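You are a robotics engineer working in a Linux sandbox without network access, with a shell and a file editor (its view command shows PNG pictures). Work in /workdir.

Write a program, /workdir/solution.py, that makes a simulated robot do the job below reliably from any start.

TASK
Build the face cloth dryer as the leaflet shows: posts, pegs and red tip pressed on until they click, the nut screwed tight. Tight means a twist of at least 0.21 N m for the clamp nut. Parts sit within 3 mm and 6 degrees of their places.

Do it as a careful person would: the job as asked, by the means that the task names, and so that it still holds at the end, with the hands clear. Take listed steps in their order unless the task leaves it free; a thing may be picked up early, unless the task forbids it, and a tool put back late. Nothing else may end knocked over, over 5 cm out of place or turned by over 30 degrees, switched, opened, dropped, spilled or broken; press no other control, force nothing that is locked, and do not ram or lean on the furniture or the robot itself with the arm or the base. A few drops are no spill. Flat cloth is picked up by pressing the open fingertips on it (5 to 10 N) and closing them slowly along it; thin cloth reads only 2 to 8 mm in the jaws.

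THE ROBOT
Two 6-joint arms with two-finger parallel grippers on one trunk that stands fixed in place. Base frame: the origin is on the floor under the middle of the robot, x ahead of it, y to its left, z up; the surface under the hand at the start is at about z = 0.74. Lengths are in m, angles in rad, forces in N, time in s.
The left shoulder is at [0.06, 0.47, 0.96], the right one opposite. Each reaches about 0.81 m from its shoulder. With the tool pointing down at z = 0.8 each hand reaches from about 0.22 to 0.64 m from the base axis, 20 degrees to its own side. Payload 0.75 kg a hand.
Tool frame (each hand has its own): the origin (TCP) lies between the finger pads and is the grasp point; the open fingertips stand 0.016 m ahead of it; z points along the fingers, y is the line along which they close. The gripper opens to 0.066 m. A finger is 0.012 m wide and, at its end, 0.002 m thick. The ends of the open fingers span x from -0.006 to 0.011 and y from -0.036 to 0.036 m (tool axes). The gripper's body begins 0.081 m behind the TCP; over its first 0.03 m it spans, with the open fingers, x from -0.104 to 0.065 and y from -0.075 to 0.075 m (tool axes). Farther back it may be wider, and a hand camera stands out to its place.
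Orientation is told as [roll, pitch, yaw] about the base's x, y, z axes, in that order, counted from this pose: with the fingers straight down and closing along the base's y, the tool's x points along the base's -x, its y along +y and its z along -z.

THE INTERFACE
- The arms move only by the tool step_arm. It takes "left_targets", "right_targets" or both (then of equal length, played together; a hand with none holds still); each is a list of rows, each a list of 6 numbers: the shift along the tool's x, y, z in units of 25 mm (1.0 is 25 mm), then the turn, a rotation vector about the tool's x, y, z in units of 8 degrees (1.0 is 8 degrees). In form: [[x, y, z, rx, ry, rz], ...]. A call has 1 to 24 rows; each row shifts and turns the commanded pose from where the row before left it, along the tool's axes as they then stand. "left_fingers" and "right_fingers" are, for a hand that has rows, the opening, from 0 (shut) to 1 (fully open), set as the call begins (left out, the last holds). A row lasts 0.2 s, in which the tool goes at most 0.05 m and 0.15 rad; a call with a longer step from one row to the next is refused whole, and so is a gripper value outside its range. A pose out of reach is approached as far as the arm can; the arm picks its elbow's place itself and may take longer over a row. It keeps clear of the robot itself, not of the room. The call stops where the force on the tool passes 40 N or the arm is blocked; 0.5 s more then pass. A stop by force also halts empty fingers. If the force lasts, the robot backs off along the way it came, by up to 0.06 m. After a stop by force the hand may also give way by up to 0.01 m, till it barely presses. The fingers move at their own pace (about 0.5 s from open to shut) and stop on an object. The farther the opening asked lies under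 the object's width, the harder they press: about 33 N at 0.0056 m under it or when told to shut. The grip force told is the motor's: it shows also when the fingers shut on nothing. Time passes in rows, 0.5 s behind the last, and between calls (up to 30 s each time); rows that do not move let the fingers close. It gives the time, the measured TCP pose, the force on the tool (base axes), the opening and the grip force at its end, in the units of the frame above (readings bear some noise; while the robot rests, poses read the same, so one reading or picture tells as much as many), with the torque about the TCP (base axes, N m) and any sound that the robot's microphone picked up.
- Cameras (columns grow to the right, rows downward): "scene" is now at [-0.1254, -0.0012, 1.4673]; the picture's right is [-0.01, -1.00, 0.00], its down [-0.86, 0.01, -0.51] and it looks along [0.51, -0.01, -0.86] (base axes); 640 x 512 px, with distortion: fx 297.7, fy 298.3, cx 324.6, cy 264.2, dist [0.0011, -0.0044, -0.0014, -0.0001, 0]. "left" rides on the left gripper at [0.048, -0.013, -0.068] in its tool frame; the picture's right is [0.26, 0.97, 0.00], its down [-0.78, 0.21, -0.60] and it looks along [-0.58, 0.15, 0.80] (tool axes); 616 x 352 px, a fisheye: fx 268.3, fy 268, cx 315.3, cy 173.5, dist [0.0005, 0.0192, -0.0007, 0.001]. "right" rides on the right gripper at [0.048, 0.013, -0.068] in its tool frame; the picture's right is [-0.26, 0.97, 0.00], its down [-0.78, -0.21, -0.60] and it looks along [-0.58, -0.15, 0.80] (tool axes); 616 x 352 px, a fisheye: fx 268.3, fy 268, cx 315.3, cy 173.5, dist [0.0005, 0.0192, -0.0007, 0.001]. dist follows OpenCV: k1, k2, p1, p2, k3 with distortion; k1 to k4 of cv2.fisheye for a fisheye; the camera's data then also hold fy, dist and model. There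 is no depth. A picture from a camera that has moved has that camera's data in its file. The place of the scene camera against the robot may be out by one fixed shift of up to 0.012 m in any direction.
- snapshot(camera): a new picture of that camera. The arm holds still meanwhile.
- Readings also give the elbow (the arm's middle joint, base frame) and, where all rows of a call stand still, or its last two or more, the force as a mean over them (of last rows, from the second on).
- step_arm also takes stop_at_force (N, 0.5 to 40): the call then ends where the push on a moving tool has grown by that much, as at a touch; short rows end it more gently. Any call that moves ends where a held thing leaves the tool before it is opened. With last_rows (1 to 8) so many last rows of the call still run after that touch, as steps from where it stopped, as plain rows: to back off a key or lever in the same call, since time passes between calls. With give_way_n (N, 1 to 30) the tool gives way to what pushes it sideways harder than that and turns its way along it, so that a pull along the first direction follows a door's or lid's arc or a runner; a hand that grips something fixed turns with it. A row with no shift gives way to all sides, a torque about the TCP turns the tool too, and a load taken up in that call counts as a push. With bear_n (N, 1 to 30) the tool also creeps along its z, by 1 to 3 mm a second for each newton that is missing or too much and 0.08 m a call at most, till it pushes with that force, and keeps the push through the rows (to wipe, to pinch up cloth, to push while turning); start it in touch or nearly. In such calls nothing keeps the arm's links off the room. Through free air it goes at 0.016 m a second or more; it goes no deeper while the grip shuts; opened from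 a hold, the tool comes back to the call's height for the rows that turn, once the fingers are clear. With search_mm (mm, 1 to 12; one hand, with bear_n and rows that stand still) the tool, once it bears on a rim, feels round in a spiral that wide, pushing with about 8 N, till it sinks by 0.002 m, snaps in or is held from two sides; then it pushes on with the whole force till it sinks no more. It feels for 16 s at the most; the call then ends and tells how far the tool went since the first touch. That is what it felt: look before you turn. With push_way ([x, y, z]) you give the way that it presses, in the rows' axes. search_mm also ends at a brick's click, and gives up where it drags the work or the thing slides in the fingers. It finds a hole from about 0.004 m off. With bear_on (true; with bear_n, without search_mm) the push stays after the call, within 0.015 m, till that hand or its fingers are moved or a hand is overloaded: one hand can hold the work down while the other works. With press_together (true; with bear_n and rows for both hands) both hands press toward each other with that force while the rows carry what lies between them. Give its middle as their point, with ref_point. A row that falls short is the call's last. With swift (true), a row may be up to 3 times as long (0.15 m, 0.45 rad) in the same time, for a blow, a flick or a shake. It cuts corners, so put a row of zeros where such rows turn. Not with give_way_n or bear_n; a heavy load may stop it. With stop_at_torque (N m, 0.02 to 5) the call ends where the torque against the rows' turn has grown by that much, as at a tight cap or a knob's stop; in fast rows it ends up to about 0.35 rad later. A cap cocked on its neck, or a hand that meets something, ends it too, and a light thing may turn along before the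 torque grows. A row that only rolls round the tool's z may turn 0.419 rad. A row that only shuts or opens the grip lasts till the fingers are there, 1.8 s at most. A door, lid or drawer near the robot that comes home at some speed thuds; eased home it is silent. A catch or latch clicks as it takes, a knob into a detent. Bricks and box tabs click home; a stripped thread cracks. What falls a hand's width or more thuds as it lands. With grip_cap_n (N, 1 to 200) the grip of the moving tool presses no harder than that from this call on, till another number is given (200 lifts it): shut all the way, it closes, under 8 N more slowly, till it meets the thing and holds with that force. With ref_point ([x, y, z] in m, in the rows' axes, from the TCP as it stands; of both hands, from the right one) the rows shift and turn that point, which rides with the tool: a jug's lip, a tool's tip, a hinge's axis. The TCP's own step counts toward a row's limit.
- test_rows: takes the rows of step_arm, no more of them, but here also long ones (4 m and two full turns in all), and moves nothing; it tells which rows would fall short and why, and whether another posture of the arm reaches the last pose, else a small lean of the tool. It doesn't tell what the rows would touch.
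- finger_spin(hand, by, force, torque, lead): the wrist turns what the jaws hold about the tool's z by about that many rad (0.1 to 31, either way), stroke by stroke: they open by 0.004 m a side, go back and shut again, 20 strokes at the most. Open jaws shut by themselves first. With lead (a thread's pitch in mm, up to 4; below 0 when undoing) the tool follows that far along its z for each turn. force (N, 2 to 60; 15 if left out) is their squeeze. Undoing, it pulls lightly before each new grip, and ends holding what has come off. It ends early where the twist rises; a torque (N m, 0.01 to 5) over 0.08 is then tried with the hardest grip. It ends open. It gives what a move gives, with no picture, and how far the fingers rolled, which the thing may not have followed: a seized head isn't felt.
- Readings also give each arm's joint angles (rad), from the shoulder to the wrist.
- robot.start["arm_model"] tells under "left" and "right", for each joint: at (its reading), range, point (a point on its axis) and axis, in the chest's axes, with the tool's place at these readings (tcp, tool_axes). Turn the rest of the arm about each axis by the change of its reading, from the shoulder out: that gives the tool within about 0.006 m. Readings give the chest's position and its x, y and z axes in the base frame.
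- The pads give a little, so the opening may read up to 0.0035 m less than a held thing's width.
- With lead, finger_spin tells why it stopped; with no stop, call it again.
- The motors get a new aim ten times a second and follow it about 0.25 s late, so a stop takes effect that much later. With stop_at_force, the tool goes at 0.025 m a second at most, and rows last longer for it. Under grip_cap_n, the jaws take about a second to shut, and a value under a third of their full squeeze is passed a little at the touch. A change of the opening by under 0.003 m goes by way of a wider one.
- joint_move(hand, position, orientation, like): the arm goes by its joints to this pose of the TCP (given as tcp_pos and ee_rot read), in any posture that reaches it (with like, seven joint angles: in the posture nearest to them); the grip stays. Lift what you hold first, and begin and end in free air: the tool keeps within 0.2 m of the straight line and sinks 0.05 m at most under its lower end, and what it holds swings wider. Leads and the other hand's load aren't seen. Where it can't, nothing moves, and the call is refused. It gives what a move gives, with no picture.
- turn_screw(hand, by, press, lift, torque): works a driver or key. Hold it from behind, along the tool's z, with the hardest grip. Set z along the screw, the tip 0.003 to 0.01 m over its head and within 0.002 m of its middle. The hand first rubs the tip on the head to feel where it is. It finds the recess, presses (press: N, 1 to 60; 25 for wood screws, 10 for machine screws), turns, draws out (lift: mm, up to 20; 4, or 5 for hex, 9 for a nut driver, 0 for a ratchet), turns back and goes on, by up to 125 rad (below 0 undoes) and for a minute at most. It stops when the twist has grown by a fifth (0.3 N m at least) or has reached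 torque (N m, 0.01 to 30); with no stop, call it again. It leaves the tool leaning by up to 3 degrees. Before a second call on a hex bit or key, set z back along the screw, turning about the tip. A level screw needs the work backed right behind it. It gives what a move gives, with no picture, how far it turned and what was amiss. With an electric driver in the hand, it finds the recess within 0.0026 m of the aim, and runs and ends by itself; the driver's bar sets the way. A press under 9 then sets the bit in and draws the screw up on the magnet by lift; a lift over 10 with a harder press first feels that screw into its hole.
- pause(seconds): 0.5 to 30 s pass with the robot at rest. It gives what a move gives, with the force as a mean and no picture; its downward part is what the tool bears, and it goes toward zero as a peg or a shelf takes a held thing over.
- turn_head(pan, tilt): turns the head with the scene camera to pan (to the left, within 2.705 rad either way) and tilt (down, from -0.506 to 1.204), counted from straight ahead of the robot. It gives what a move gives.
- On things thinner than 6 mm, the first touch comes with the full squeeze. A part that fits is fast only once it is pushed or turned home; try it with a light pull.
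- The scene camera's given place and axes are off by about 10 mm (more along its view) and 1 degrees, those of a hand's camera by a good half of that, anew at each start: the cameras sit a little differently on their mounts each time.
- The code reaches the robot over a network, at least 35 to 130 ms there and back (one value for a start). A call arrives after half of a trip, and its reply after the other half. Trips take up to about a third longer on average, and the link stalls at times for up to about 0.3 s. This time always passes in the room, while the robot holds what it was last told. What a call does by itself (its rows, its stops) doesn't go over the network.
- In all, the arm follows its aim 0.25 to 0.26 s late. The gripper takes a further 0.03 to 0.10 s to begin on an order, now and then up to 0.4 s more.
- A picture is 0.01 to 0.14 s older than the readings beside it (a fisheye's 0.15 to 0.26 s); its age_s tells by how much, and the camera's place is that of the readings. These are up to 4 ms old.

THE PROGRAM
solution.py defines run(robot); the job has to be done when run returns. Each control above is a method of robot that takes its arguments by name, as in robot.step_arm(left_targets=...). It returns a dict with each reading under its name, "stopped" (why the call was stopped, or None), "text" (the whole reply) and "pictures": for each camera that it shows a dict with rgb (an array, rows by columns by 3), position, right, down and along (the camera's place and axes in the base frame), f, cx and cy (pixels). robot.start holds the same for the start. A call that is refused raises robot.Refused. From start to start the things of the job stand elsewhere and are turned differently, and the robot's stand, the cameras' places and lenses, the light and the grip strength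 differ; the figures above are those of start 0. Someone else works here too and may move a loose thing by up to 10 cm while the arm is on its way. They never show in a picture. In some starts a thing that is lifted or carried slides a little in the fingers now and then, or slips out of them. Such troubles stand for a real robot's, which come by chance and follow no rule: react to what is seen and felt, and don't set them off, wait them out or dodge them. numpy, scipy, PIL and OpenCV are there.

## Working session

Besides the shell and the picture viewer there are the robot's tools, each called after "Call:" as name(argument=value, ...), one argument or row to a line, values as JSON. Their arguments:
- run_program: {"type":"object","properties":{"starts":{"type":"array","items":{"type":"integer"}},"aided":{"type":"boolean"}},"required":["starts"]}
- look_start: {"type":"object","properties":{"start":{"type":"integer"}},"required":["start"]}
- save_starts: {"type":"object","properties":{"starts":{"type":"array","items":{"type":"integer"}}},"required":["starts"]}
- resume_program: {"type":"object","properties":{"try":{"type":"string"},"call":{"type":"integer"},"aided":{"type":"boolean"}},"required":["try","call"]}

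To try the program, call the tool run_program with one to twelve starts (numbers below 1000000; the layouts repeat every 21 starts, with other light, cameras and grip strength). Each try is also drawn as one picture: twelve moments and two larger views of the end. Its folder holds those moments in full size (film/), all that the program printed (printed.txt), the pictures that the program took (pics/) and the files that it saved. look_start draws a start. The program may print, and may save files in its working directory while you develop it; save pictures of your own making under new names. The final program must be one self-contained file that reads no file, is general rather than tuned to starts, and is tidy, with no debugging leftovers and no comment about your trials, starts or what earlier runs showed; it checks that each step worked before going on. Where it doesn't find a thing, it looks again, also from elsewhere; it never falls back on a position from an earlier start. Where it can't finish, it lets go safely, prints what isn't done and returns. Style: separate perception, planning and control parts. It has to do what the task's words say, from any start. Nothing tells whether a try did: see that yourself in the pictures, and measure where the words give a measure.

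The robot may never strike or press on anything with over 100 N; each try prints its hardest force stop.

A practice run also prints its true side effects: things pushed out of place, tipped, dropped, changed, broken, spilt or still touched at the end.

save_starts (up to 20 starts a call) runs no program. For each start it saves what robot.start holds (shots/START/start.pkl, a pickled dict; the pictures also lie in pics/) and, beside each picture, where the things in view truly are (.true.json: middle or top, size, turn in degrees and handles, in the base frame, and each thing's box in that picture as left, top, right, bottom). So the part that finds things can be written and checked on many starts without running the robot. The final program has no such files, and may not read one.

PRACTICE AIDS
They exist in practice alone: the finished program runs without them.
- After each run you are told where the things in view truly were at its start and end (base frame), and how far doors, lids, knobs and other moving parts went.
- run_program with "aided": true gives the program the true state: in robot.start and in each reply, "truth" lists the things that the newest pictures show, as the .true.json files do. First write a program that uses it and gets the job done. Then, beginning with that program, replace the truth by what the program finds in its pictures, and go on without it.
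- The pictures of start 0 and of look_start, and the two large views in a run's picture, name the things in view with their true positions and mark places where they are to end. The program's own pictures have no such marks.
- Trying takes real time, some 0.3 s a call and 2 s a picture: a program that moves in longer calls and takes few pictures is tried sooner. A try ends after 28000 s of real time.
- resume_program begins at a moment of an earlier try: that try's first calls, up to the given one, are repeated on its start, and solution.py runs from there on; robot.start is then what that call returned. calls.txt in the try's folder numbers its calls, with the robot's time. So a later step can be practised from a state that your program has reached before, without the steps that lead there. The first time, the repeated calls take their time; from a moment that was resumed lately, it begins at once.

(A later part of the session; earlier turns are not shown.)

```bash
cd /workdir; cat src/i_control.py src/j_scout.py
```

```text
# ======================================================================
# Control: moving the arms and the fingers
# ======================================================================

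UPRIGHT = np.diag([-1.0, 1, -1])
CAMERA_PLACE = np.array([47.55, 12.6, -67.8]) * MM


def mirror(side):
    """The signs that turn the joint readings of an arm into its chain's angles."""
    return np.array([-1, 1, 1, -1, 1, -1]) if side == "left" else np.ones(6)


def tool_read(reading, side):
    turn = Rotation.from_euler("xyz", reading[side + "_ee_rot"]).as_matrix()
    return frame(turn @ UPRIGHT, reading[side + "_tcp_pos"])


def make_hands(start):
    hands = []
    for side, sign in (("left", -1), ("right", 1)):
        chain = Chain(np.add(start["chest position"], start["arm_model"][side]["point"][1]))
        mount = inv(tool_read(start, side)) @ camera_frame(start["pictures"][side])
        mount[:3, 3] = CAMERA_PLACE * [1, sign, 1]
        hands.append(Hand(side, Rig(mount, chain)))
    hands[0].other, hands[1].other = hands[1], hands[0]
    return hands


class Servo:
    """Drives one arm. Its joints are springs with friction: each stands still while its aim lies within a dead band."""

    ROW_SHIFT, ROW_TURN, ROW_ROLL = 0.044, 0.135, 0.4
    STIFFNESS = np.array([73, 250, 230, 57, 100, 6.5])
    UNSTEADINESS = np.array([1.2, 2.5, 2.5, 1.8, 1.8, 1.8]) * 1e-3
    STRAIGHT_WRIST = 0.13

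    def __init__(self, link, hand):
        self.link, self.hand, self.chain = link, hand, hand.rig.chain
        self.learnt = np.zeros((2, 6))
        self.forget_aim()

    def dead_band(self, q):
        """Aim less reading, for joints that go down (first row) and up (second row); the hand's weight shifts and widens it."""
        lever = self.chain.jacobian(q, apply(self.chain.tool(q), EZ * -0.1))[2]
        half = [1.5, 1, 8, 2, 2.5, 2] + np.abs(lever) * [0, 26, 0, 20, 0, 0]
        return (lever * [0, 41, 24, 60, 50, 0] + [-half, half]) * 1e-3 + self.learnt

    def _lead(self, q, going):
        """The aim that takes each joint to q as it goes down (-1), stands (0) or goes up (1)."""
        down, up = self.dead_band(q)
        return q + (up + down) / 2 + going * (up - down) / 2

    def forget_aim(self):
        """After a stop, the robot has set an aim of its own."""
        self.aim, self.aim_known = self._lead(self.hand.joints, 0), False

    def _jump(self, aim):
        """Set the aim by a move of the joints; False if that is refused."""
        T = self.chain.tool(aim)
        try:
            reply = self.link.call("joint_move", hand=self.hand.name, position=T[:3, 3].tolist(),
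                                   orientation=Rotation.from_matrix(T[:3, :3] @ UPRIGHT).as_euler("xyz").tolist(),
                                   like=np.insert(aim * mirror(self.hand.name), 2, 0).tolist())
        except self.link.robot.Refused:
            return False
        self.aim, self.aim_known = aim, True
        if reply["stopped"]:
            self.forget_aim()
        self.link.check_loads()
        return self.aim_known

    def _step(self, rows, opening=None, **options):
        """Tell why the rows were not all played, if so."""
        side = self.hand.name
        if opening is not None:
            options[side + "_fingers"] = float(np.clip(opening / WIDE_OPEN, 0, 1))
        reply = self.link.call("step_arm", **{side + "_targets": np.asarray(rows, float).tolist()}, **options)
        stopped = reply["stopped"] or ("out of reach" if "out of reach" in reply["text"] else None)
        if stopped:
            self.forget_aim()
        self.link.check_loads()
        return stopped

    def _play(self, aims, opening=None, **options):
        """Lead the aim through these postures in rows that are short enough; tell why it stopped, if it did."""
        if not self.aim_known:
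            self._jump(self.aim)
        poses = [self.chain.tool(self.aim)]
        for start, end in zip([self.aim] + list(aims), aims):
            for count in range(int(np.abs(end - start).max() / 0.2) + 1, 200):
                way = self.chain.links(np.linspace(start, end, count + 1))[2]
                steps = np.array([offset(a, b) for a, b in zip(way[1:], way)])
                if (np.linalg.norm(steps.reshape(-1, 2, 3), axis=2) < [self.ROW_SHIFT, self.ROW_TURN]).all():
                    break
            poses += list(way[1:])
        steps = [inv(a) @ b for a, b in zip(poses, poses[1:])]
        rows = [np.r_[step[:3, 3] / 0.025, rotvec(step[:3, :3]) / (8 * DEG)] for step in steps]
        self.aim = aims[-1]
        for first in range(0, len(rows), 24):
            stopped = self._step(rows[first:first + 24], None if first else opening, **options)
            if stopped:
                return stopped
        return None

    def _glide(self, aim, opening):
        """Lead the aim straight to a posture; by the joints while the wrist is too straight for rows."""
        start, way = self.aim, aim - self.aim
        enter, leave = np.sort((np.array([-1, 1]) * self.STRAIGHT_WRIST - start[4]) / (way[4] or 1e-9)).clip(0, 1)
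        if enter == leave:
            return self._play([aim] * 2, opening)
        stopped = self._play([start + enter * way], opening) if enter or opening is not None else None
        for share in np.linspace(enter, leave, int((leave - enter) * np.abs(way).max() / 0.5) + 2)[1:]:
            if not stopped and not self._jump(start + share * way):
                stopped = self._play([start + share * way]) if self.aim_known else "a move of the joints failed"
        return stopped or (self._play([aim] * 2) if leave < 1 else None)

    def follow(self, path, opening=None):
        """Go along a path of postures through free air; tell why it stopped, if it did."""
        self.learnt *= 0.5
        for before, q in zip([self.hand.joints] + path, path):
            stopped, opening = self._glide(self._lead(q, np.sign(q - before)), opening), None
            if stopped:
                return stopped
        return None

    def _postures(self, tools):
        postures = [self.hand.joints]
        for tool in tools:
            postures.append(self.hand.toward(tool, postures[-1]))
        return np.array(postures)

    def line(self, goal, step=0.012, opening=None):
        """Move the tool straight to a frame; tell why it stopped, if it did."""
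        hand = self.hand
        twist = offset(goal, hand.tool)
        count = int(max(np.linalg.norm(twist[:3]) / step, np.linalg.norm(twist[3:]) / 0.1)) + 1
        postures = self._postures([nudge(hand.tool, twist * i / count) for i in range(1, count + 1)])
        going = np.clip(np.diff(postures, axis=0) * count / 2e-3, -1, 1)
        aims = [self._lead(q, sense) for q, sense in zip(postures[1:], going)]
        return self._play(aims + aims[-1:], opening)

    def _correction(self, goal, tolerance, point):
        """The joints' steps toward a frame, and the miss in units of the tolerance along x, y and z of the base.

        A joint that moves brings in its own unsteadiness, so only those move that gain more than that.
        """
        hand, weights = self.hand, 1 / np.r_[tolerance, [0.9 * DEG] * 3]
        miss = weights * np.r_[apply(goal, point) - apply(hand.tool, point), offset(goal, hand.tool)[3:]]
        effects = weights[:, None] * self.chain.jacobian(hand.joints, apply(hand.tool, point))
        moving = np.array(list(product((0, 1), repeat=6)))
        steps = np.linalg.pinv(effects * moving[:, None], rcond=3e-3) @ miss * moving
        left = ((steps @ effects.T - miss) ** 2).sum(1) + moving @ ((effects * self.UNSTEADINESS) ** 2).sum(0)
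        return steps[1 + left[1:].argmin()], np.linalg.norm(miss)

    def settle(self, goal, tolerance, tries=3, point=FINGERTIP):
        """In free air, correct until a point of the tool is where the goal puts it, and learn the dead bands meanwhile."""
        for _ in range(tries):
            step, miss = self._correction(goal, tolerance, point)
            if miss < 1:
                break
            q, going = self.hand.joints + step, np.sign(step)
            aim = self._lead(q, going)
            if not self._jump(aim) and self._play([aim] * 2):
                raise Trouble(f"the {self.hand.name} hand is blocked")
            self.learnt += np.clip(q - self.hand.joints, -0.012, 0.012) * (0.45 * np.abs(going) + np.outer([-0.1, 0.1], going))

    def touch(self, goal, tolerance, point):
        """Make a short, exact move that may end in a light touch."""
        step, _ = self._correction(goal, tolerance, point)
        return self._play([self._lead(self.hand.joints + share * step, np.sign(step)) for share in (0.5, 1, 1)])

    def press(self, point, forces, ways, tool=None):
        """Push through a point with one force after another, by aiming past a tool frame or the present one.

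        Each force comes with the way in which the work may yield, and the joints' friction is made up for along that way.
        """
        q = self.hand.joints if tool is None else self._postures([tool])[1]
        effects = self.chain.jacobian(q, point)
        going = np.clip(ways @ np.linalg.pinv(effects, rcond=1e-2)[:, :3].T / 0.7, -1, 1)
        return self._play(self._lead(q, going) + forces @ effects[:3] / self.STIFFNESS)

    def relax(self):
        """Take the strain out of an arm that is held by what it grips or touches."""
        self._play([self._lead(self.hand.joints, 0)] * 2)

    def roll(self, angle, step=ROW_ROLL, **options):
        """Turn the wrist about the tool's axis; tell why it stopped, if it did."""
        if not self.aim_known:
            self._jump(self.aim)
        count = min(int(abs(angle) / step) + 1, 23)
        self.aim = self.aim + [0, 0, 0, 0, 0, angle]
        return self._step([[0, 0, 0, 0, 0, angle / count / (8 * DEG)]] * count + [[0] * 6], **options)

    def twist(self, torque):
        """Bear on about the tool's axis; tell whether the work stands still under that torque."""
        aim = self._lead(self.hand.joints, np.eye(6)[5])
        for _ in range(5):
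            self._play([aim] * 3)
            felt = -self.hand.tool[:3, 2] @ self.link.reading[self.hand.name + "_wrist_torque"]
            note("  twist %.3f" % felt, self.hand.joints[5])
            if felt > torque:
                return True
            aim = aim + np.eye(6)[5] * (1.15 * torque - felt) / self.STIFFNESS[5]
        return False

    def fingers(self, opening, **options):
        self._step(np.zeros((1, 6)), opening, **options)


class Link:
    """Passes calls to the robot and keeps the hands' state in step with its readings.

    The tool's reading is steadier than those of the joints, but has a constant bias, which the
    camera's place that comes with a picture is free of.
    """

    def __init__(self, robot, hands):
        self.robot, self.hands, self.reading = robot, hands, robot.start
        self.clicks = 0
        self.biases = {hand: [] for hand in hands}
        for hand in hands:
            self._learn_bias(hand, robot.start["pictures"][hand.name])

    def _update(self, hand, tool):
        angles = np.delete(self.reading[hand.name + "_joint angles"], 2) * mirror(hand.name)
        exact = hand.rig.chain.nearest(tool, angles)
        hand.joints = exact if np.isfinite(exact).all() else angles
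        hand.opening = self.reading[hand.name + "_opening"]
        if hand.load:
            hand.load.pose = hand.tool @ inv(hand.grip)

    def _learn_bias(self, hand, data):
        tool = camera_frame(data) @ inv(hand.rig.nominal_mount)
        self.biases[hand].append((tool_read(self.reading, hand.name) - tool)[:3, 3])
        self._update(hand, tool)

    def _listen(self, reply):
        self.clicks += any(sound in str(reply.get("heard")) for sound in ("snap", "click"))
        return reply

    def call(self, control, **arguments):
        self.reading = reply = getattr(self.robot, control)(**arguments)
        self._listen(reply)
        note("     ", control, extra(reply)) if extra(reply) else None
        for hand in self.hands:
            self._update(hand, shift(*-np.median(self.biases[hand], 0)) @ tool_read(reply, hand.name))
        return reply

    def check_loads(self):
        for hand in self.hands:
            if hand.load and hand.opening < hand.width - 6 * MM:
                part, hand.load = hand.load, None
                part.lose()
                raise Trouble(f"the {part.name} slipped out of the {hand.name} hand")

    def picture(self, hand):
        data = self._listen(self.robot.snapshot(camera=hand.name))["pictures"][hand.name]
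        self._learn_bias(hand, data)
        return Picture(data, hand.rig, hand.joints, hand.opening, hand.other.bodies())

    def scene_picture(self, rig=None):
        data = self._listen(self.robot.snapshot(camera="scene"))["pictures"]["scene"]
        arms = [body for hand in self.hands for body in hand.bodies()]
        return Picture(data, rig or Rig(camera_frame(data)), other_hands=arms)


class Mover:
    """Takes the arms through free air, round the things and round each other."""

    def __init__(self, link, world, rng):
        self.world, self.rng = world, rng
        self.servos = {hand: Servo(link, hand) for hand in world.hands}

    def _get_clear(self, hand, obstacles):
        """Draw a hand back or up if that gives it more room."""
        tools = np.array([shift(z=up) @ hand.tool @ shift(z=-back) for up, back in ((0, 0), (0, 0.03), (0.03, 0), (0.03, 0.03), (0.07, 0))])
        postures = np.nan_to_num(hand.nearest(tools, hand.joints))
        best = np.where(np.isfinite(hand.strain(postures)), hand.room(postures, obstacles, 12 * MM), -1).argmax()
        if best:
            self.servos[hand].line(tools[best])

    def _plan(self, hand, goal, opening, obstacles, may_send_away):
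        """A free path, and whether the fingers may take their opening at once."""
        remedies = [lambda: self.rest(hand.other)] * may_send_away + [lambda: self._get_clear(hand, obstacles + hand.other.bodies())]
        while True:
            present, path = hand.opening, None
            at_once = opening is not None and (opening < present or hand.room(hand.joints[None], obstacles, 0.04)[0] > 0.03)
            hand.opening = max(opening, present) if at_once else present
            if len(remedies) < 2 or hand.room(goal[None], hand.other.bodies())[0] > 15 * MM:
                path = find_path(hand, goal, obstacles + hand.other.bodies(), self.world.front_edge, self.rng)
            hand.opening = present
            if path:
                return path, at_once
            if not remedies:
                raise Trouble(f"there is no free way for the {hand.name} arm")
            remedies.pop(0)()

    def travel(self, hand, goal, opening=None, also_avoid=(), may_send_away=True):
        for _ in range(3):
            path, at_once = self._plan(hand, goal, opening, self.world.obstacles(hand.load) + list(also_avoid), may_send_away)
            stopped = self.servos[hand].follow(path, opening if at_once else None)
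            if not stopped:
                if opening is not None and not at_once:
                    self.servos[hand].fingers(opening)
                return
        raise Trouble(f"the {hand.name} arm stopped on its way: {stopped}")

    def rest(self, hand):
        if np.abs(hand.joints - hand.rest).max() > 0.1:
            self.travel(hand, hand.rest, may_send_away=False)

    def make_room(self, hand, postures):
        """Send the other arm to rest if it is near any of these postures."""
        if hand.room(np.array(postures), hand.other.bodies()).min() < 25 * MM:
            self.rest(hand.other)


# ======================================================================
# Looking: taking pictures where they are needed, and keeping the world up to date
# ======================================================================

def held_doubt(hand):
    """How far a held part may lie from where it is thought to: it can slide on the pads and turn between them."""
    tool = hand.tool
    to_middle = about_origin(apply(tool, FINGERTIP) - hand.load.middle)
    return to_middle @ spread([3, 1, 3], [4, 8, 2.5], tool[:3, :3]) @ to_middle.T


def square_up(hand):
    """Lay the pads flat on a part that is held for joining, with its axis along or across them; tell the doubt that is left."""
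    part, closing, tip = hand.load, hand.tool[:3, 1], apply(hand.tool, FINGERTIP)
    axis = part.pose[:3, 2]
    along = abs(axis @ closing) > 0.7
    across = hand.tool[:3, 2] if along else unit(axis - closing * (axis @ closing))
    part.pose = frame(turn_onto(axis, closing * np.sign(axis @ closing) if along else across), tip) @ shift(*-tip) @ part.pose
    hand.grip, to_middle = inv(part.pose) @ hand.tool, about_origin(tip - part.middle)
    turns = [0.7, 8, 0.7 if along else 3]
    return to_middle @ spread([3, 0.7, 3], turns, np.c_[np.cross(closing, across), closing, across]) @ to_middle.T


class Scout:
    SURE, PLAIN = 0.45, 0.57

    def __init__(self, link, world, planner, mover, rng):
        self.link, self.world, self.planner, self.mover, self.rng = link, world, planner, mover, rng
        self.overview = None
        self.lenses = {hand: Picture(link.robot.start["pictures"][hand.name], hand.rig, hand.joints, WIDE_OPEN)
                       for hand in world.hands}

    def _layer(self, height):
        """An obstacle that stands for all that may lie on the table unseen."""
        return Body("unseen", slab_shape(0, 700, 0, 1500, -20, height), pose=self.world.table.pose)

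    def _corners(self):
        world = self.world
        return (np.array([world.front_edge - 0.01, world.table.pose[1, 3] + 0.02]),
                np.array([world.rack.middle[0] + 0.27, world.board.middle[1] + 0.3]))

    def survey(self):
        """Find the boards, learn the errors of both arms and their cameras, and find every part."""
        world = self.world
        for hand in world.hands:
            self.mover.travel(hand, hand.rest, WIDE_OPEN, [self._layer(150)], may_send_away=False)
        self.overview = self._find_furniture()
        pictures = self._tour(*self._corners(), 16)
        self._calibrate(pictures, self.overview)
        self._find(pictures, *self._corners())
        every = [body for body in world.things(world.leaflet) if body.colour]
        Fit(pictures, {body: spread(3, 5) if isinstance(body, Part) else spread([3, 3, 0.3], [0.1, 0.1, 1]) for body in every},
            world.things(*every), rigs=[hand.rig for hand in world.hands]).run((), (2, 1.5, 1.2))
        if self.missing():
            self._search(*self._corners(), 12)

    def _find_furniture(self):
        world = self.world
        for pan, tilt in ((-0.1, 0.95), (-0.1, 0.8), (0.1, 1.05)):
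            self.link.call("turn_head", pan=pan, tilt=tilt)
            picture = self.link.scene_picture()
            balance_white(picture.rig, [picture], world.height)
            boards = self._boards_in(picture)
            if not boards:
                continue
            world.board.pose, world.rack.pose = (board.pose for board in boards)
            world.leaflet.pose = find_leaflet(picture, world.leaflet.shape, world.height, world.rack.pose)
            corner = self._table_corner([picture])
            if corner is not None and world.leaflet.pose is not None:
                world.set_table(corner @ shift(y=15 * MM))
                self._expect_posts()
                return picture
        raise Trouble("the table and its two boards are not to be seen")

    def _boards_in(self, picture):
        """Copies of the board and of the rack, placed where the picture shows them; none if it does not."""
        world = self.world
        boards = [body.moved(middle @ shift(*-body.shape.middle[:2]))
                  for body, middle in zip((world.board, world.rack), find_boards(picture, world.height) or ())]
        if boards:
            Fit([picture], {body: spread([12, 12, 0.5], [0.1, 0.1, 2]) for body in boards}, steady=True).run((8, 5, 3), (2, 1.5))
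        return boards

    def _table_corner(self, pictures):
        """The frame at the table's near right corner, or None."""
        x, y, z = *self.world.rack.pose[:2, 3], self.world.height
        front = find_table_edge(pictures, shift(x - 0.08, y, z), (-0.3, 0.6))
        side = find_table_edge(pictures, frame(rz(np.pi / 2), (x, y - 0.42, z)), (-0.4, 0.04))
        return None if front is None or side is None else front @ shift(y=apply(inv(front), side[:3, 3])[1])

    def _expect_posts(self):
        for name, y in (("short post", 0.0), ("threaded post", -60 * MM)):
            self.world.parts[name][0].pose = self.world.board.pose @ frame(rz(np.pi / 2), (0, y, 0))

    def _tour(self, low, high, count):
        """Pictures of a stretch of the table, from the hands that hold nothing."""
        world, unseen = self.world, [self._layer(55)]
        hands = [hand for hand in world.hands if not hand.load]
        cells = grid([*low, world.height], [*high, world.height], max(np.max(high - low) / 45, 0.01)).reshape(-1, 3)
        pictures = []
        for hand, postures in self.planner.survey_views(hands, self.lenses, cells, count, world.obstacles() + unseen).items():
            for q in postures:
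                try:
                    self.mover.make_room(hand, [q])
                    self.mover.travel(hand, q, WIDE_OPEN, unseen)
                    pictures.append(self.link.picture(hand))
                except Trouble as trouble:
                    print("a view is left out:", trouble)
            if postures:
                self.mover.rest(hand)
        return pictures

    def _calibrate(self, pictures, overview):
        """Fit the rigs to the fingers and the boards, then the other fixed things to the pictures."""
        world, rigs = self.world, [hand.rig for hand in self.world.hands]
        for rig in rigs:
            own = [picture for picture in pictures if picture.rig is rig]
            balance_white(rig, own, world.height)
            Fit(own[:4], {}, rigs=[rig], steady=True).run((40, 25, 15, 8), (4, 3, 2))
            for picture in own:
                picture.refresh()
            balance_white(rig, own, world.height)
        boards = {body: spread([15, 15, 0.3], [0.1, 0.1, 2]) for body in (world.board, world.rack)}
        Fit(pictures, boards, rigs=rigs).run((50, 35, 20, 12, 8, 5), (4, 3, 2, 1.5, 1.2))
        Fit(pictures, {world.leaflet: spread([20, 20, 0.5], [0.1, 0.1, 3])}, steady=True).run((25, 15, 8, 4), (3, 2))
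        Fit([overview], {body: spread(0.1, 0.01) for body in boards}, rigs=[overview.rig], steady=True).run((12, 8, 5, 3), (2, 1.5))
        corner = self._table_corner(pictures + [overview])
        if corner is not None:
            world.set_table(corner)
        self._expect_posts()
        for name in ("short post", "threaded post"):
            post = world.parts[name][0]
            Fit(best_pictures(pictures, post, 5), {post: spread([1.5, 1.5, 0.7], [1, 1, 2])}, world.things(post)).run()
        for lens in self.lenses.values():
            lens.refresh()

    def _find(self, pictures, low, high):
        """Look for all parts that have no known place."""
        world = self.world
        finder = Finder(pictures, world.things(), world.height, self.rng)
        for name in ("foot", "dish", "hub", "cover", "coupler", "red tip", "nut", "peg", "arm"):
            missing = [part for part in world.parts[name] if part.pose is None]
            if missing:
                near = np.maximum(low, [world.front_edge + 0.01, -9]) if missing[0].colour == "dark" else low
                finder.find(missing, near, high, upright=missing[0].kind.stands)

    def missing(self):
        return [part for parts in self.world.parts.values() for part in parts if part.pose is None]

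    def _search(self, low, high, count):
        """Look for the missing parts on a stretch of the table, from new viewpoints."""
        low, high = np.maximum(low, self._corners()[0]), np.minimum(high, self._corners()[1])
        if (high > low).all():
            note(" search", [part.name for part in self.missing()], low, high)
            self._find(self._tour(low, high, count), low, high)

    def _follow_boards(self):
        """If someone has moved a board, measure it anew, with all that lay on it."""
        world = self.world
        for hand in world.hands:
            self.mover.rest(hand)
        picture = self.link.scene_picture(self.overview.rig)
        for board, seen in zip((world.board, world.rack), self._boards_in(picture)):
            change, others = seen.pose @ inv(board.pose), world.built()
            corners = apply(board.pose, board.shape.corners[-1])
            note(" board", board.name, np.abs(apply(change, corners) - corners).max(), support([picture], seen, others), support([picture], board, others))
            if np.abs(apply(change, corners) - corners).max() < 12 * MM or (
                    support([picture], seen, others)[0] < support([picture], board, others)[0] + 0.1):
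                continue
            lying = world.loose(*(hand.load for hand in world.hands))
            riders = [part for part in lying if ground_at(part.middle[None], [board], 0.0)[0]]
            for body in [board] + riders:
                body.pose = change @ body.pose
            low, high = board.middle[:2] - 0.22, board.middle[:2] + 0.22
            pictures = self._tour(np.maximum(low, self._corners()[0]), high, 10)
            Fit(pictures, {board: spread([8, 8, 0.3], [0.1, 0.1, 1.5])}, steady=True).run((20, 12, 8, 5), (3, 2, 1.5, 1.2))
            for part in riders:
                part.pose = board.pose @ inv(seen.pose) @ part.pose
            for part in lying:
                if part.colour and (np.abs(part.middle - board.middle) < 0.21).all():
                    part.pose = None
            self._find(pictures, np.maximum(low, self._corners()[0]), high)

    def search_missing(self, wanted):
        """Look for parts that were just lost, first near by; and all over the table if none of the wanted name is at hand."""
        world = self.world
        lost = [part for part in self.missing() if part.last_seen is not None]
        if lost or not any(hand.load for hand in world.hands):
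            self._follow_boards()
        for part in lost:
            if part.pose is None:
                self._search(part.last_seen[:2] - 0.14, part.last_seen[:2] + 0.14, 5)
            part.last_seen = None
        spare = [part for part in world.parts[wanted] if part.pose is not None and not part.parent]
        if not spare or world.foot.pose is None or any(part.pose is None for part in lost):
            self._search(*self._corners(), 12)

    def measure(self, pictures, doubts, anchor=0, reconsider=False):
        """Fit bodies to the pictures, exactly so in one picture's frame; tell how well each is confirmed."""
        others = self.world.things(*(member for body in doubts for member in body.members))
        Fit(pictures, doubts, others, anchor=pictures[anchor], jitter=7).lock_on(self.rng).run((), (1.5, 1.2, 1.2))
        for body in doubts:
            if reconsider and body.shape.spine is not None:
                Judge(pictures, body, others).reconsider(body)
            if body.shape.symmetry == 6 and len(body.members) == 1:
                body.pose = body.pose @ frame(rz(turn_of_holes(pictures, body, others + list(doubts))))
        return [support(pictures, body, others + list(doubts))[0] for body in doubts]

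    def measure_joined(self, pictures, part, guide):
        """Fit a part and the guide that it is in as one body, then each by itself within the joint's play."""
        pair, relative = together(guide.members + [part]), inv(guide.pose) @ part.pose
        self.measure(pictures, {pair: spread(3, [1, 1, 3])})
        guide.pose, part.pose = pair.pose, pair.pose @ relative
        return self.measure(pictures, {part: spread([0.7, 0.7, 2.5], [2, 2, 3]), guide: spread([0.5, 0.5, 1.5], 0.3)})

    def measure_crown(self, pictures):
        """Measure the threaded post with all that it carries, which turns a little in its joints."""
        post = self.world.parts["threaded post"][0]
        crown = together(self.world.above(post))
        share, = self.measure(pictures, {crown: spread([3, 3, 2], [1, 1, 8])})
        note("  crown %.2f" % share, fmt(offset(crown.pose, post.pose)))
        if share > 0.8 * self.SURE:
            self.world.correct(post, crown.pose)

    def watch(self, hand, points, acting, postures):
        """Bring a hand to where it sees these points, clear of the acting hand in all those postures."""
        world = self.world
        sweep = [body for q in postures for body in acting.bodies(q)]
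        blockers = acting.bodies(postures[0]) + [body for body in world.things(acting.load) if body.middle[2] > 0.8]
        eye = (acting.rig.tool(postures[0]) @ acting.rig.mount)[:3, 3]
        for depth in (0.1, 0.15, 0.25):
            q = self.planner.best_view(hand, points, blockers, world.obstacles() + sweep, eye, depth)
            try:
                if q is not None:
                    self.mover.travel(hand, q, WIDE_OPEN, may_send_away=False)
                    return True
            except Trouble as trouble:
                print("a view is left out:", trouble)
        return False
```

```bash
cd /workdir; cat src/g_parts.py src/f_clearance.py
```

```text
# ======================================================================
# Planning: the parts, how they are held and where they go
# ======================================================================

def pinch(centre, closing, width, tilts, depths, lever=0.0, along=None):
    """Grasps that close on a spot, with the tool tilted about the closing line from pointing down.

    Depths tell how far the fingertips reach past the spot, in mm. The lever tells, in mm, how far a
    push along the joint's axis passes the grip; it is None where the grip is unfit for joining.
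    """
    down = along if along is not None else -EZ if abs(closing[2]) < 0.5 else EX
    grasps = []
    for tilt, depth, flip in product(tilts, depths, (1, -1)):
        z, y = rot(np.multiply(closing, tilt * DEG)) @ down, np.multiply(closing, flip)
        pose = frame(np.c_[np.cross(y, z), y, z], np.multiply(centre, MM)) @ shift(*(EZ * depth * MM - FINGERTIP))
        flaw = np.inf if lever is None else lever / 30 + 0.25 * (1 + z[2])
        grasps.append((pose, width * MM, 0.5 * ramp(depth, 5, 0) ** 2, flaw))
    return grasps


def round_pinch(height, width, depths, turns=1):
    return [grasp for k in range(turns) for grasp in
            pinch((0, 0, height), rz(k * np.pi / 3 / turns) @ EY, width, (0, 10, 20, 30, 40, 50, 60), depths)]


ALL_ROUND = range(0, 360, 15)


def leaning_pinch(centre, closing, along, width, height):
    """Weak grasps on the edges of a bar, for when the tool has to lean across it."""
    grasps = []
    for lean in np.array([-22, -12, 12, 22]) * DEG:
        across = width * np.cos(lean) + height * abs(np.sin(lean))
        grasps += [(pose, wide, 0.5 + 2 * abs(lean), flaw) for pose, wide, _, flaw in
                   pinch(centre, rot(along * lean) @ closing, across, ALL_ROUND, (0,), lever=None, along=along)]
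    return grasps


def corner_pinch(centre, closing, width):
    """Shallow grasps with a corner of the fingertips, on a bar that lies on its side, for when the tool has to lean far along it."""
    return [grasp for lean, depth in ((35, -0.6), (45, -1.8), (54, -3.2)) for grasp in
            pinch(centre, closing, width, (lean, -lean, 180 + lean, 180 - lean), (depth,), lever=None, along=EY)]


def arm_grasps():
    grasps = pinch((1, 0, 5), EY, 8.6, ALL_ROUND, (1, 3.5), lever=1)
    for x in (18, 32, 46, 60, 74, 84):
        grasps += pinch((x, 0, 5), EY, 8.6, ALL_ROUND, (1, 3.5), lever=None)
        grasps += pinch((x, 0, 5), EZ, 9.9, ALL_ROUND, (1, 3), lever=x if x < 40 else None)
    grasps += pinch((0, 0, -8), EY, 9.6, ALL_ROUND, (1, 3.5), lever=None) + pinch((0, 0, -9), EX, 11.1, ALL_ROUND, (1, 3.5), lever=None)
    grasps += pinch((94.4, 0, 16.5), EX, 6.6, ALL_ROUND, (0.5, 2.5), lever=None)
    grasps += [grasp for x in (18, 32, 48, 64, 80) for grasp in corner_pinch((x, 0, 5), EZ, 9.9)]
    return grasps + [grasp for x in (20, 48, 76) for grasp in leaning_pinch((x, 0, 5), EZ, EX, 9.9, 8.6)]


def peg_grasps():
    grasps = pinch((0, 0, 8), EY, 14.9, ALL_ROUND, (1, 4), lever=0) + pinch((7.6, 0, 8), EX, 30.3, ALL_ROUND, (1, 4), lever=3)
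    for z, thick in ((-27, 9.8), (-16, 11)):
        grasps += pinch((16, 0, z), EX, thick, ALL_ROUND, (1, 4), lever=None) + corner_pinch((16, 0, z), EX, thick)
        grasps += pinch((16, 0, z), EY, 10.4, ALL_ROUND, (1, 4), lever=None)
    grasps += pinch((16, 0, 22), EX, 15, ALL_ROUND, (1, 4), lever=None) + pinch((-1, 0, 6.85), EZ, 13.7, ALL_ROUND, (1, 3), lever=None)
    return grasps + leaning_pinch((16, 0, -18), EX, EZ, 11, 10.3)


def nut_grasps():
    """Only grips along the wrist's axis can turn it."""
    aslant = [(*grasp[:3], np.inf) for grasp in round_pinch(8.5, 31, (1.5, 4))]
    return aslant + [(pose @ shift(FINGERTIP[0]), *rest) for pose, *rest in pinch((0, 0, 8.5), EY, 31, (0,), (5,))]


def post_grasps(heights):
    return [grasp for z in heights for grasp in pinch((0, 0, z), EX, 19, range(0, 105, 15), (7,), lever=z / 15)]


class Kind:
    """A sort of part. It meets its counterpart at `entry` over its seat and is clear of it at `clear`."""

    GAP = 4.5 * MM

    def __init__(self, shape, colour, grasps, entry=0.0, clear=None, clicks=False, stands=True, spare=20, slack=2.5):
        self.shape, self.colour, self.clicks, self.stands = shape, colour, clicks, stands
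        self.entry, self.clear = entry * MM, (clear or entry) * MM
        self.lift, self.slack = self.clear + spare * MM, slack * MM
        self.cloud = Cloud(np.vstack(shape.skins(max(2.5 * MM, shape.radius / 14))), 0.0)
        poses, widths, weakness, flaws = (np.array(column) for column in zip(*grasps))
        fits = self._fits(poses, widths)
        self.grips, self.widths, self.weakness, self.flaws = poses[fits], widths[fits], weakness[fits], flaws[fits]
        self.partners = {}

    def _fits(self, poses, widths):
        """Whether the fingers can come round the part to each pose and close to that width."""
        itself = [Body("", self.shape, pose=np.eye(4))]
        fits = gripper_room(poses, widths + 2 * MM, itself) > -0.5 * MM
        for back in (0, 0.012, 0.03):
            fits[fits] = gripper_room(poses[fits] @ shift(z=-back), widths[fits] + 2 * self.GAP, itself) > 2 * MM
        return fits

    @cached_property
    def approaches(self):
        """The ways to take the part from the table: tool frames, widths, costs and the grips that they end in.

        Beside the grips themselves, the fingers may straddle a bar askew: it swings into line as they close.
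        """
        ways = [(self.grips, self.widths, self.weakness, np.arange(len(self.grips)))]
        if self.shape.spine is not None:
            tips, steep = apply_each(self.grips, FINGERTIP), np.abs(self.grips[:, 1, 2])
            on_spine = apply(inv(self.shape.spine), tips)
            across = np.abs(self.grips[:, :3, 1] @ self.shape.spine[:3, 2]) < 0.1
            plain = (np.linalg.norm(on_spine[:, :2], axis=1) < 2 * MM) & across & (steep > 0.55) & (steep < 0.9)
            for angle in np.array([-52, -40, -25, 25, 40, 52]) * DEG:
                left = np.flatnonzero(plain)
                for width in np.arange(16, 57, 4) * MM:
                    poses = np.array([shift(*tips[i]) @ frame(ry(angle), ry(angle) @ -tips[i]) @ self.grips[i] for i in left]).reshape(-1, 4, 4)
                    fits = self._fits(poses, np.full(len(left), width))
                    ways.append((poses[fits], np.full(fits.sum(), width), self.weakness[left[fits]] + 0.5 + abs(angle), left[fits]))
                    left = left[~fits]
        return [np.concatenate(column) for column in zip(*ways)]

    def flaw_of(self, grip):
        """The flaw of the listed grip that is most like this one."""
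        grips = (self.shape.copies[:, None] @ self.grips).reshape(-1, 4, 4)
        apart = np.linalg.norm(apply_each(grips, FINGERTIP) - apply(grip, FINGERTIP), axis=1) / 0.03
        return self.flaws[np.argmin(apart + np.linalg.norm(grips[:, :3, :3] - grip[:3, :3], axis=(1, 2))) % len(self.grips)]


class Part(Body):
    def __init__(self, name, kind):
        super().__init__(name, kind.shape, kind.colour)
        self.kind = kind
        self.parent = self.seat = self.last_seen = self.fault = None
        self.failures = self.doubts = 0

    def lose(self):
        self.last_seen, self.pose, self.parent = self.middle, None, None


def make_parts():
    """The parts by name."""
    kinds = {
        "foot": Kind(foot_shape(), "dark", round_pinch(24, 29.2, (8,), 4)),
        "dish": Kind(dish_shape(), "teal", round_pinch(13, 39.5, (2, 4, 5.2)), 24),
        "short post": Kind(short_post_shape(), None, post_grasps((50, 75, 100)), 22, clicks=True, stands=False),
        "coupler": Kind(coupler_shape(), "teal", round_pinch(22, 26.8, (7,), 4), 16, clicks=True),
        "threaded post": Kind(threaded_post_shape(), None, post_grasps((40, 62, 84)), 16, clicks=True, stands=False),
        "hub": Kind(hub_shape(), "white", round_pinch(29, 28, (3, 6), 4), 34.4, 70.4),
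        "arm": Kind(arm_shape(), "teal", arm_grasps(), 15.9, stands=False),
        "cover": Kind(cover_shape(), "white", round_pinch(10, 36.4, (2.5, 5)), 30.1, 39.4, slack=4),
        "nut": Kind(nut_shape(), "dark", nut_grasps(), 23.4, spare=13),
        "red tip": Kind(tip_shape(), "red", round_pinch(9, 17, (2, 5)), 8.6, clicks=True),
        "peg": Kind(peg_shape(), "yellow", peg_grasps(), 10.9, clicks=True, stands=False),
    }
    return {name: [Part(name, kind) for _ in range(6 if name in ("arm", "peg") else 1)] for name, kind in kinds.items()}


# The leaflet's steps: each part, the part that it goes on, and its seats there.
STEPS = [
    ("dish", "foot", [shift(z=12 * MM)]),
    ("short post", "foot", [shift(z=14 * MM)]),
    ("coupler", "short post", [shift(z=117 * MM)]),
    ("threaded post", "coupler", [shift(z=22 * MM)]),
    ("hub", "threaded post", [shift(z=91.6 * MM)]),
    ("arm", "hub", [frame(rz(k * np.pi / 3)) @ shift(28.3 * MM, 0, 20 * MM) for k in range(6)]),
    ("cover", "threaded post", [shift(z=122.6 * MM)]),
    ("nut", "threaded post", [shift(z=138.6 * MM)]),
    ("red tip", "threaded post", [shift(z=153.6 * MM)]),
    ("peg", "arm", [shift(94.4 * MM, 0, 9.7 * MM)]),
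]


# ======================================================================
# Planning: reach and clearance
# ======================================================================

class Cloud:
    """Balls that cover the skin of a rigid thing, in small groups for a quick first test."""

    def __init__(self, points, radii):
        groups = [np.arange(len(points))]
        while len(groups[0]) > 16:
            groups = [half for group in groups for half in
                      np.array_split(group[np.argsort(points[group, np.ptp(points[group], axis=0).argmax()])], 2)]
        index = np.array([np.resize(group, len(groups[0])) for group in groups])
        self.points, self.radii = points[index], np.broadcast_to(radii, len(points))[index]
        self.centres = self.points.mean(1)
        self.bounds = (np.linalg.norm(self.points - self.centres[:, None], axis=2) + self.radii).max(1)

    def room(self, poses, obstacles, room):
        """The given room, or less where the obstacles come nearer. Deep overlaps are not told apart."""
        room = np.array(np.broadcast_to(room, len(poses)), float)
        if not len(poses):
            return room
        turns, places = poses[:, :3, :3].transpose(0, 2, 1), poses[:, None, :3, 3]
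        centres = self.centres @ turns + places
        low, high = centres.min((0, 1)), centres.max((0, 1))
        for body in obstacles:
            shape, middle = body.shape, body.middle
            if np.maximum(low - middle, middle - high).max() > shape.radius + self.bounds.max() + room.max():
                continue
            back, live = inv(body.pose), np.flatnonzero(room > -4 * MM)
            local = apply(back, centres[live])
            gap = np.maximum(shape.low - local, local - shape.high).max(2) - self.bounds
            i, group = np.nonzero(gap < room[live, None])
            near = shape.distance(local[i, group]) - self.bounds[group] < room[live[i]]
            i, group = live[i[near]], group[near]
            for part in range(0, len(i), 2000):
                k, g = i[part:part + 2000], group[part:part + 2000]
                points = apply(back, self.points[g] @ turns[k] + places[k]).reshape(-1, 3)
                np.minimum.at(room, k, (shape.distance(points).reshape(len(k), -1) - self.radii[g]).min(1))
        return room


def finger_cloud():
    fine, coarse = np.vstack(FINGER.skins(2.5 * MM)), np.vstack(FINGER.skins(7 * MM))
    points = np.vstack([fine[fine[:, 2] > -8 * MM], coarse[coarse[:, 2] <= -8 * MM]])
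    return Cloud(points, 3 * MM * ramp(points[:, 2], 0, -50 * MM))


FINGER_CLOUD = finger_cloud()
PALM_CLOUD = Cloud(np.vstack(PALM.skins(16 * MM)), 8 * MM)
LINK_BALL = Cloud(np.zeros((1, 3)), 55 * MM)
FINGERTIP = np.array([3.3, 0, 16.6]) * MM
WIDE_OPEN = 66 * MM


def gripper_room(tools, openings, obstacles, most=10 * MM):
    """How near the obstacles come to a gripper at each of these tool frames."""
    aside = np.tile(np.eye(4), (len(tools), 1, 1))
    room = PALM_CLOUD.room(tools, obstacles, most)
    for side in (1, -1):
        aside[:, 1, 1], aside[:, 1, 3] = side, side * np.asarray(openings) / 2
        room = FINGER_CLOUD.room(tools @ aside, obstacles, room)
    return room


def gripper_bodies(tool, opening):
    return [Body("palm", PALM, pose=tool)] + [Body("finger", FINGER, pose=tool @ side) for side in finger_frames(opening)]


class Hand:
    """One arm as the planner knows it. Its joint angles are always those that would be read."""

    SWEEP = np.array([0.55, 0.55, 0.42, 0.18, 0.22, 0.1])

    def __init__(self, name, rig):
        self.name, self.rig = name, rig
        self.shoulder = rig.chain.shoulder
        self.rest = np.array([0.0, -0.75, 1.9, 0.0, 1.3, 0.0])
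        self.joints = self.opening = self.load = self.grip = self.width = self.other = None

    @property
    def tool(self):
        return self.rig.tool(self.joints)

    def tools(self, q):
        return shift(*self.rig.errors[6:9]) @ self.rig.chain.links(q + self.rig.errors[:6])[2]

    def nearest(self, tools, q):
        errors = self.rig.errors
        return self.rig.chain.nearest(shift(*-errors[6:9]) @ tools, q + errors[:6]) - errors[:6]

    def toward(self, tool, q):
        """The posture near q for a frame; if that is out of reach, one that gives up the frame's turn before its place."""
        exact, weights = self.nearest(tool, q), np.repeat([1, 0.03], 3)
        if np.isfinite(exact).all() and (exact > Chain.LOW).all() and (exact < Chain.HIGH).all() and exact[2] > 0.3:
            return exact
        low, high = np.minimum(q, Chain.LOW + [0.03, 0.03, 0.3, 0.03, 0.03, 0.03]), np.maximum(q, Chain.HIGH - 0.03)
        return least_squares(lambda x: np.r_[weights * offset(tool, self.rig.tool(x)), 0.005 * (x - q)], q, bounds=(low - 1e-6, high + 1e-6)).x

    @staticmethod
    def strain(q):
        """How unfit postures are for fine work; infinite for those that the arm cannot take."""
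        slack = np.minimum(q - Chain.LOW, Chain.HIGH - q).min(-1)
        bend, wrist = q[..., 2] - 0.2, np.abs(q[..., 4])
        motor_in = wrist - 1.65 - 0.55 * ramp(np.cos(q[..., 5]) * np.sign(q[..., 4]), -0.8, 0.1)
        cost = 0.5 * ramp(slack, 0.3, 0.05) + 0.8 * ramp(bend, 0.75, 0.2) ** 2 + 0.4 * ramp(wrist, 0.35, 0.05)
        cost = cost + 0.1 * np.abs(q[..., 3]) + 0.02 * np.abs(q[..., 5])
        return np.where((slack > 0.04) & (bend > 0.2) & (motor_in < 0), cost, np.inf)

    def postures(self, tools, *side_trips):
        """For each tool frame the best posture and its strain, if short straight moves reach its side trips."""
        errors = self.rig.errors
        both = wrap(self.rig.chain.solve(shift(*-errors[6:9]) @ tools) - errors[:6])
        costs = self.strain(both)
        for trip in side_trips:
            i, k = np.nonzero(np.isfinite(costs))
            there = self.nearest(trip[i], both[i, k])
            costs[i, k] += np.where(np.abs(there - both[i, k]).max(1) < 0.9, 0.2 * self.strain(there), np.inf)
        return both[np.arange(len(both)), costs.argmin(1)], costs.min(1)

    def link_room(self, q, obstacles, room):
        elbow, wrist, _ = self.rig.chain.links(q)
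        balls = [(self.shoulder + 2 * elbow) / 3] + [elbow + share * (wrist - elbow) for share in np.linspace(0, 1, 7)]
        poses = np.tile(np.eye(4), (len(balls) * len(elbow), 1, 1))
        poses[:, :3, 3] = np.vstack(balls)
        return LINK_BALL.room(poses, obstacles, np.tile(np.broadcast_to(room, len(elbow)), len(balls))).reshape(len(balls), -1).min(0)

    def room(self, q, obstacles, most=30 * MM):
        """How near the obstacles come to the arm, with what it holds, in each posture."""
        tools = self.tools(q)
        room = self.link_room(q, obstacles, gripper_room(tools, self.opening, obstacles, most))
        return self.load.kind.cloud.room(tools @ inv(self.grip), obstacles, room) if self.load else room

    def bodies(self, q=None):
        """The arm as a set of obstacles."""
        q = self.joints if q is None else q
        elbow, wrist, _ = (x[0] for x in self.rig.chain.links(q))
        links = [Body("link", LINK, pose=frame(turn_onto(EZ, b - a), a)) for a, b in ((self.shoulder, elbow), (elbow, wrist))]
        return links + gripper_bodies(self.rig.tool(q), self.opening)


def find_path(hand, goal, obstacles, front_edge, rng, margin=20 * MM):
    """Postures after the present one, with straight free ways between them, that end at the goal; or None."""
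    ends = np.array([hand.joints, goal])
    room_at_ends = hand.room(ends, obstacles)
    least_x = min(front_edge + 0.04, hand.tools(ends)[:, 0, 3].min() - 5 * MM) if hand.load else 0.15
    leeway = 0.02 if np.isfinite(hand.strain(ends)).all() else 0.1

    def free(q):
        away = np.linalg.norm((q[:, None] - ends) * hand.SWEEP, axis=2)
        needed = np.minimum(margin, (room_at_ends - 1.5 * MM + 0.12 * away).min(1))
        ok = (np.isfinite(hand.strain(q)) | (away.min(1) < leeway)) & (hand.tools(q)[:, 0, 3] > least_x)
        ok[ok] = hand.room(q[ok], obstacles, margin + MM) > needed[ok]
        return ok

    def way_free(a, b):
        steps = int(np.abs(b - a) @ hand.SWEEP / (14 * MM)) + 2
        return free(np.linspace(a, b, steps)[2::5]).all() and free(np.linspace(a, b, steps)).all()

    if way_free(*ends):
        return [goal]
    lifts = [hand.nearest(shift(z=up) @ hand.tools(ends) @ shift(z=-back), ends)
             for up in (0, 0.04, 0.09, 0.16) for back in (0, 0.04, 0.09) if up or back]
    lifts += [ends + [0, -a, a * b, 0, a * c, 0] for a in (0.2, 0.45) for b, c in ((0, 1), (0.7, 0))]
    nodes, known = np.vstack([ends] + [q[free(q)] for q in (np.nan_to_num(np.vstack(lifts), nan=9.0),)]), {}
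    for attempt in range(10):
        share = rng.random((min(40 + 20 * attempt, 140), 1))
        extra = ends[0] + share * (ends[1] - ends[0]) - [0, 0.25, 0, 0, 0, 0]
        extra = extra + rng.normal(size=extra.shape) * [0.2, 0.25, 0.25, 0.3, 0.4, 0.4] * (1 + 0.4 * (attempt % 5))
        nodes = np.vstack([nodes, extra[free(extra)]])
        steps = np.abs(nodes[:, None] - nodes)
        lengths = (steps * [1.7, 1.7, 1.3, 1, 1, 1]).max(2) + 0.5 * steps @ hand.SWEEP + 0.35
        for _ in range(60):
            for (a, b), ok in known.items():
                lengths[a, b] = lengths[b, a] = lengths[a, b] * ok
            before = dijkstra(lengths, indices=0, return_predecessors=True)[1]
            route = [1]
            while before[route[0]] >= 0:
                route.insert(0, before[route[0]])
            if route[0] != 0:
                break
            for a, b in zip(route, route[1:]):
                if (a, b) not in known:
                    known[a, b] = way_free(nodes[a], nodes[b])
                if not known[a, b]:
                    break
            else:
                return list(nodes[route[1:]])
    return None
```

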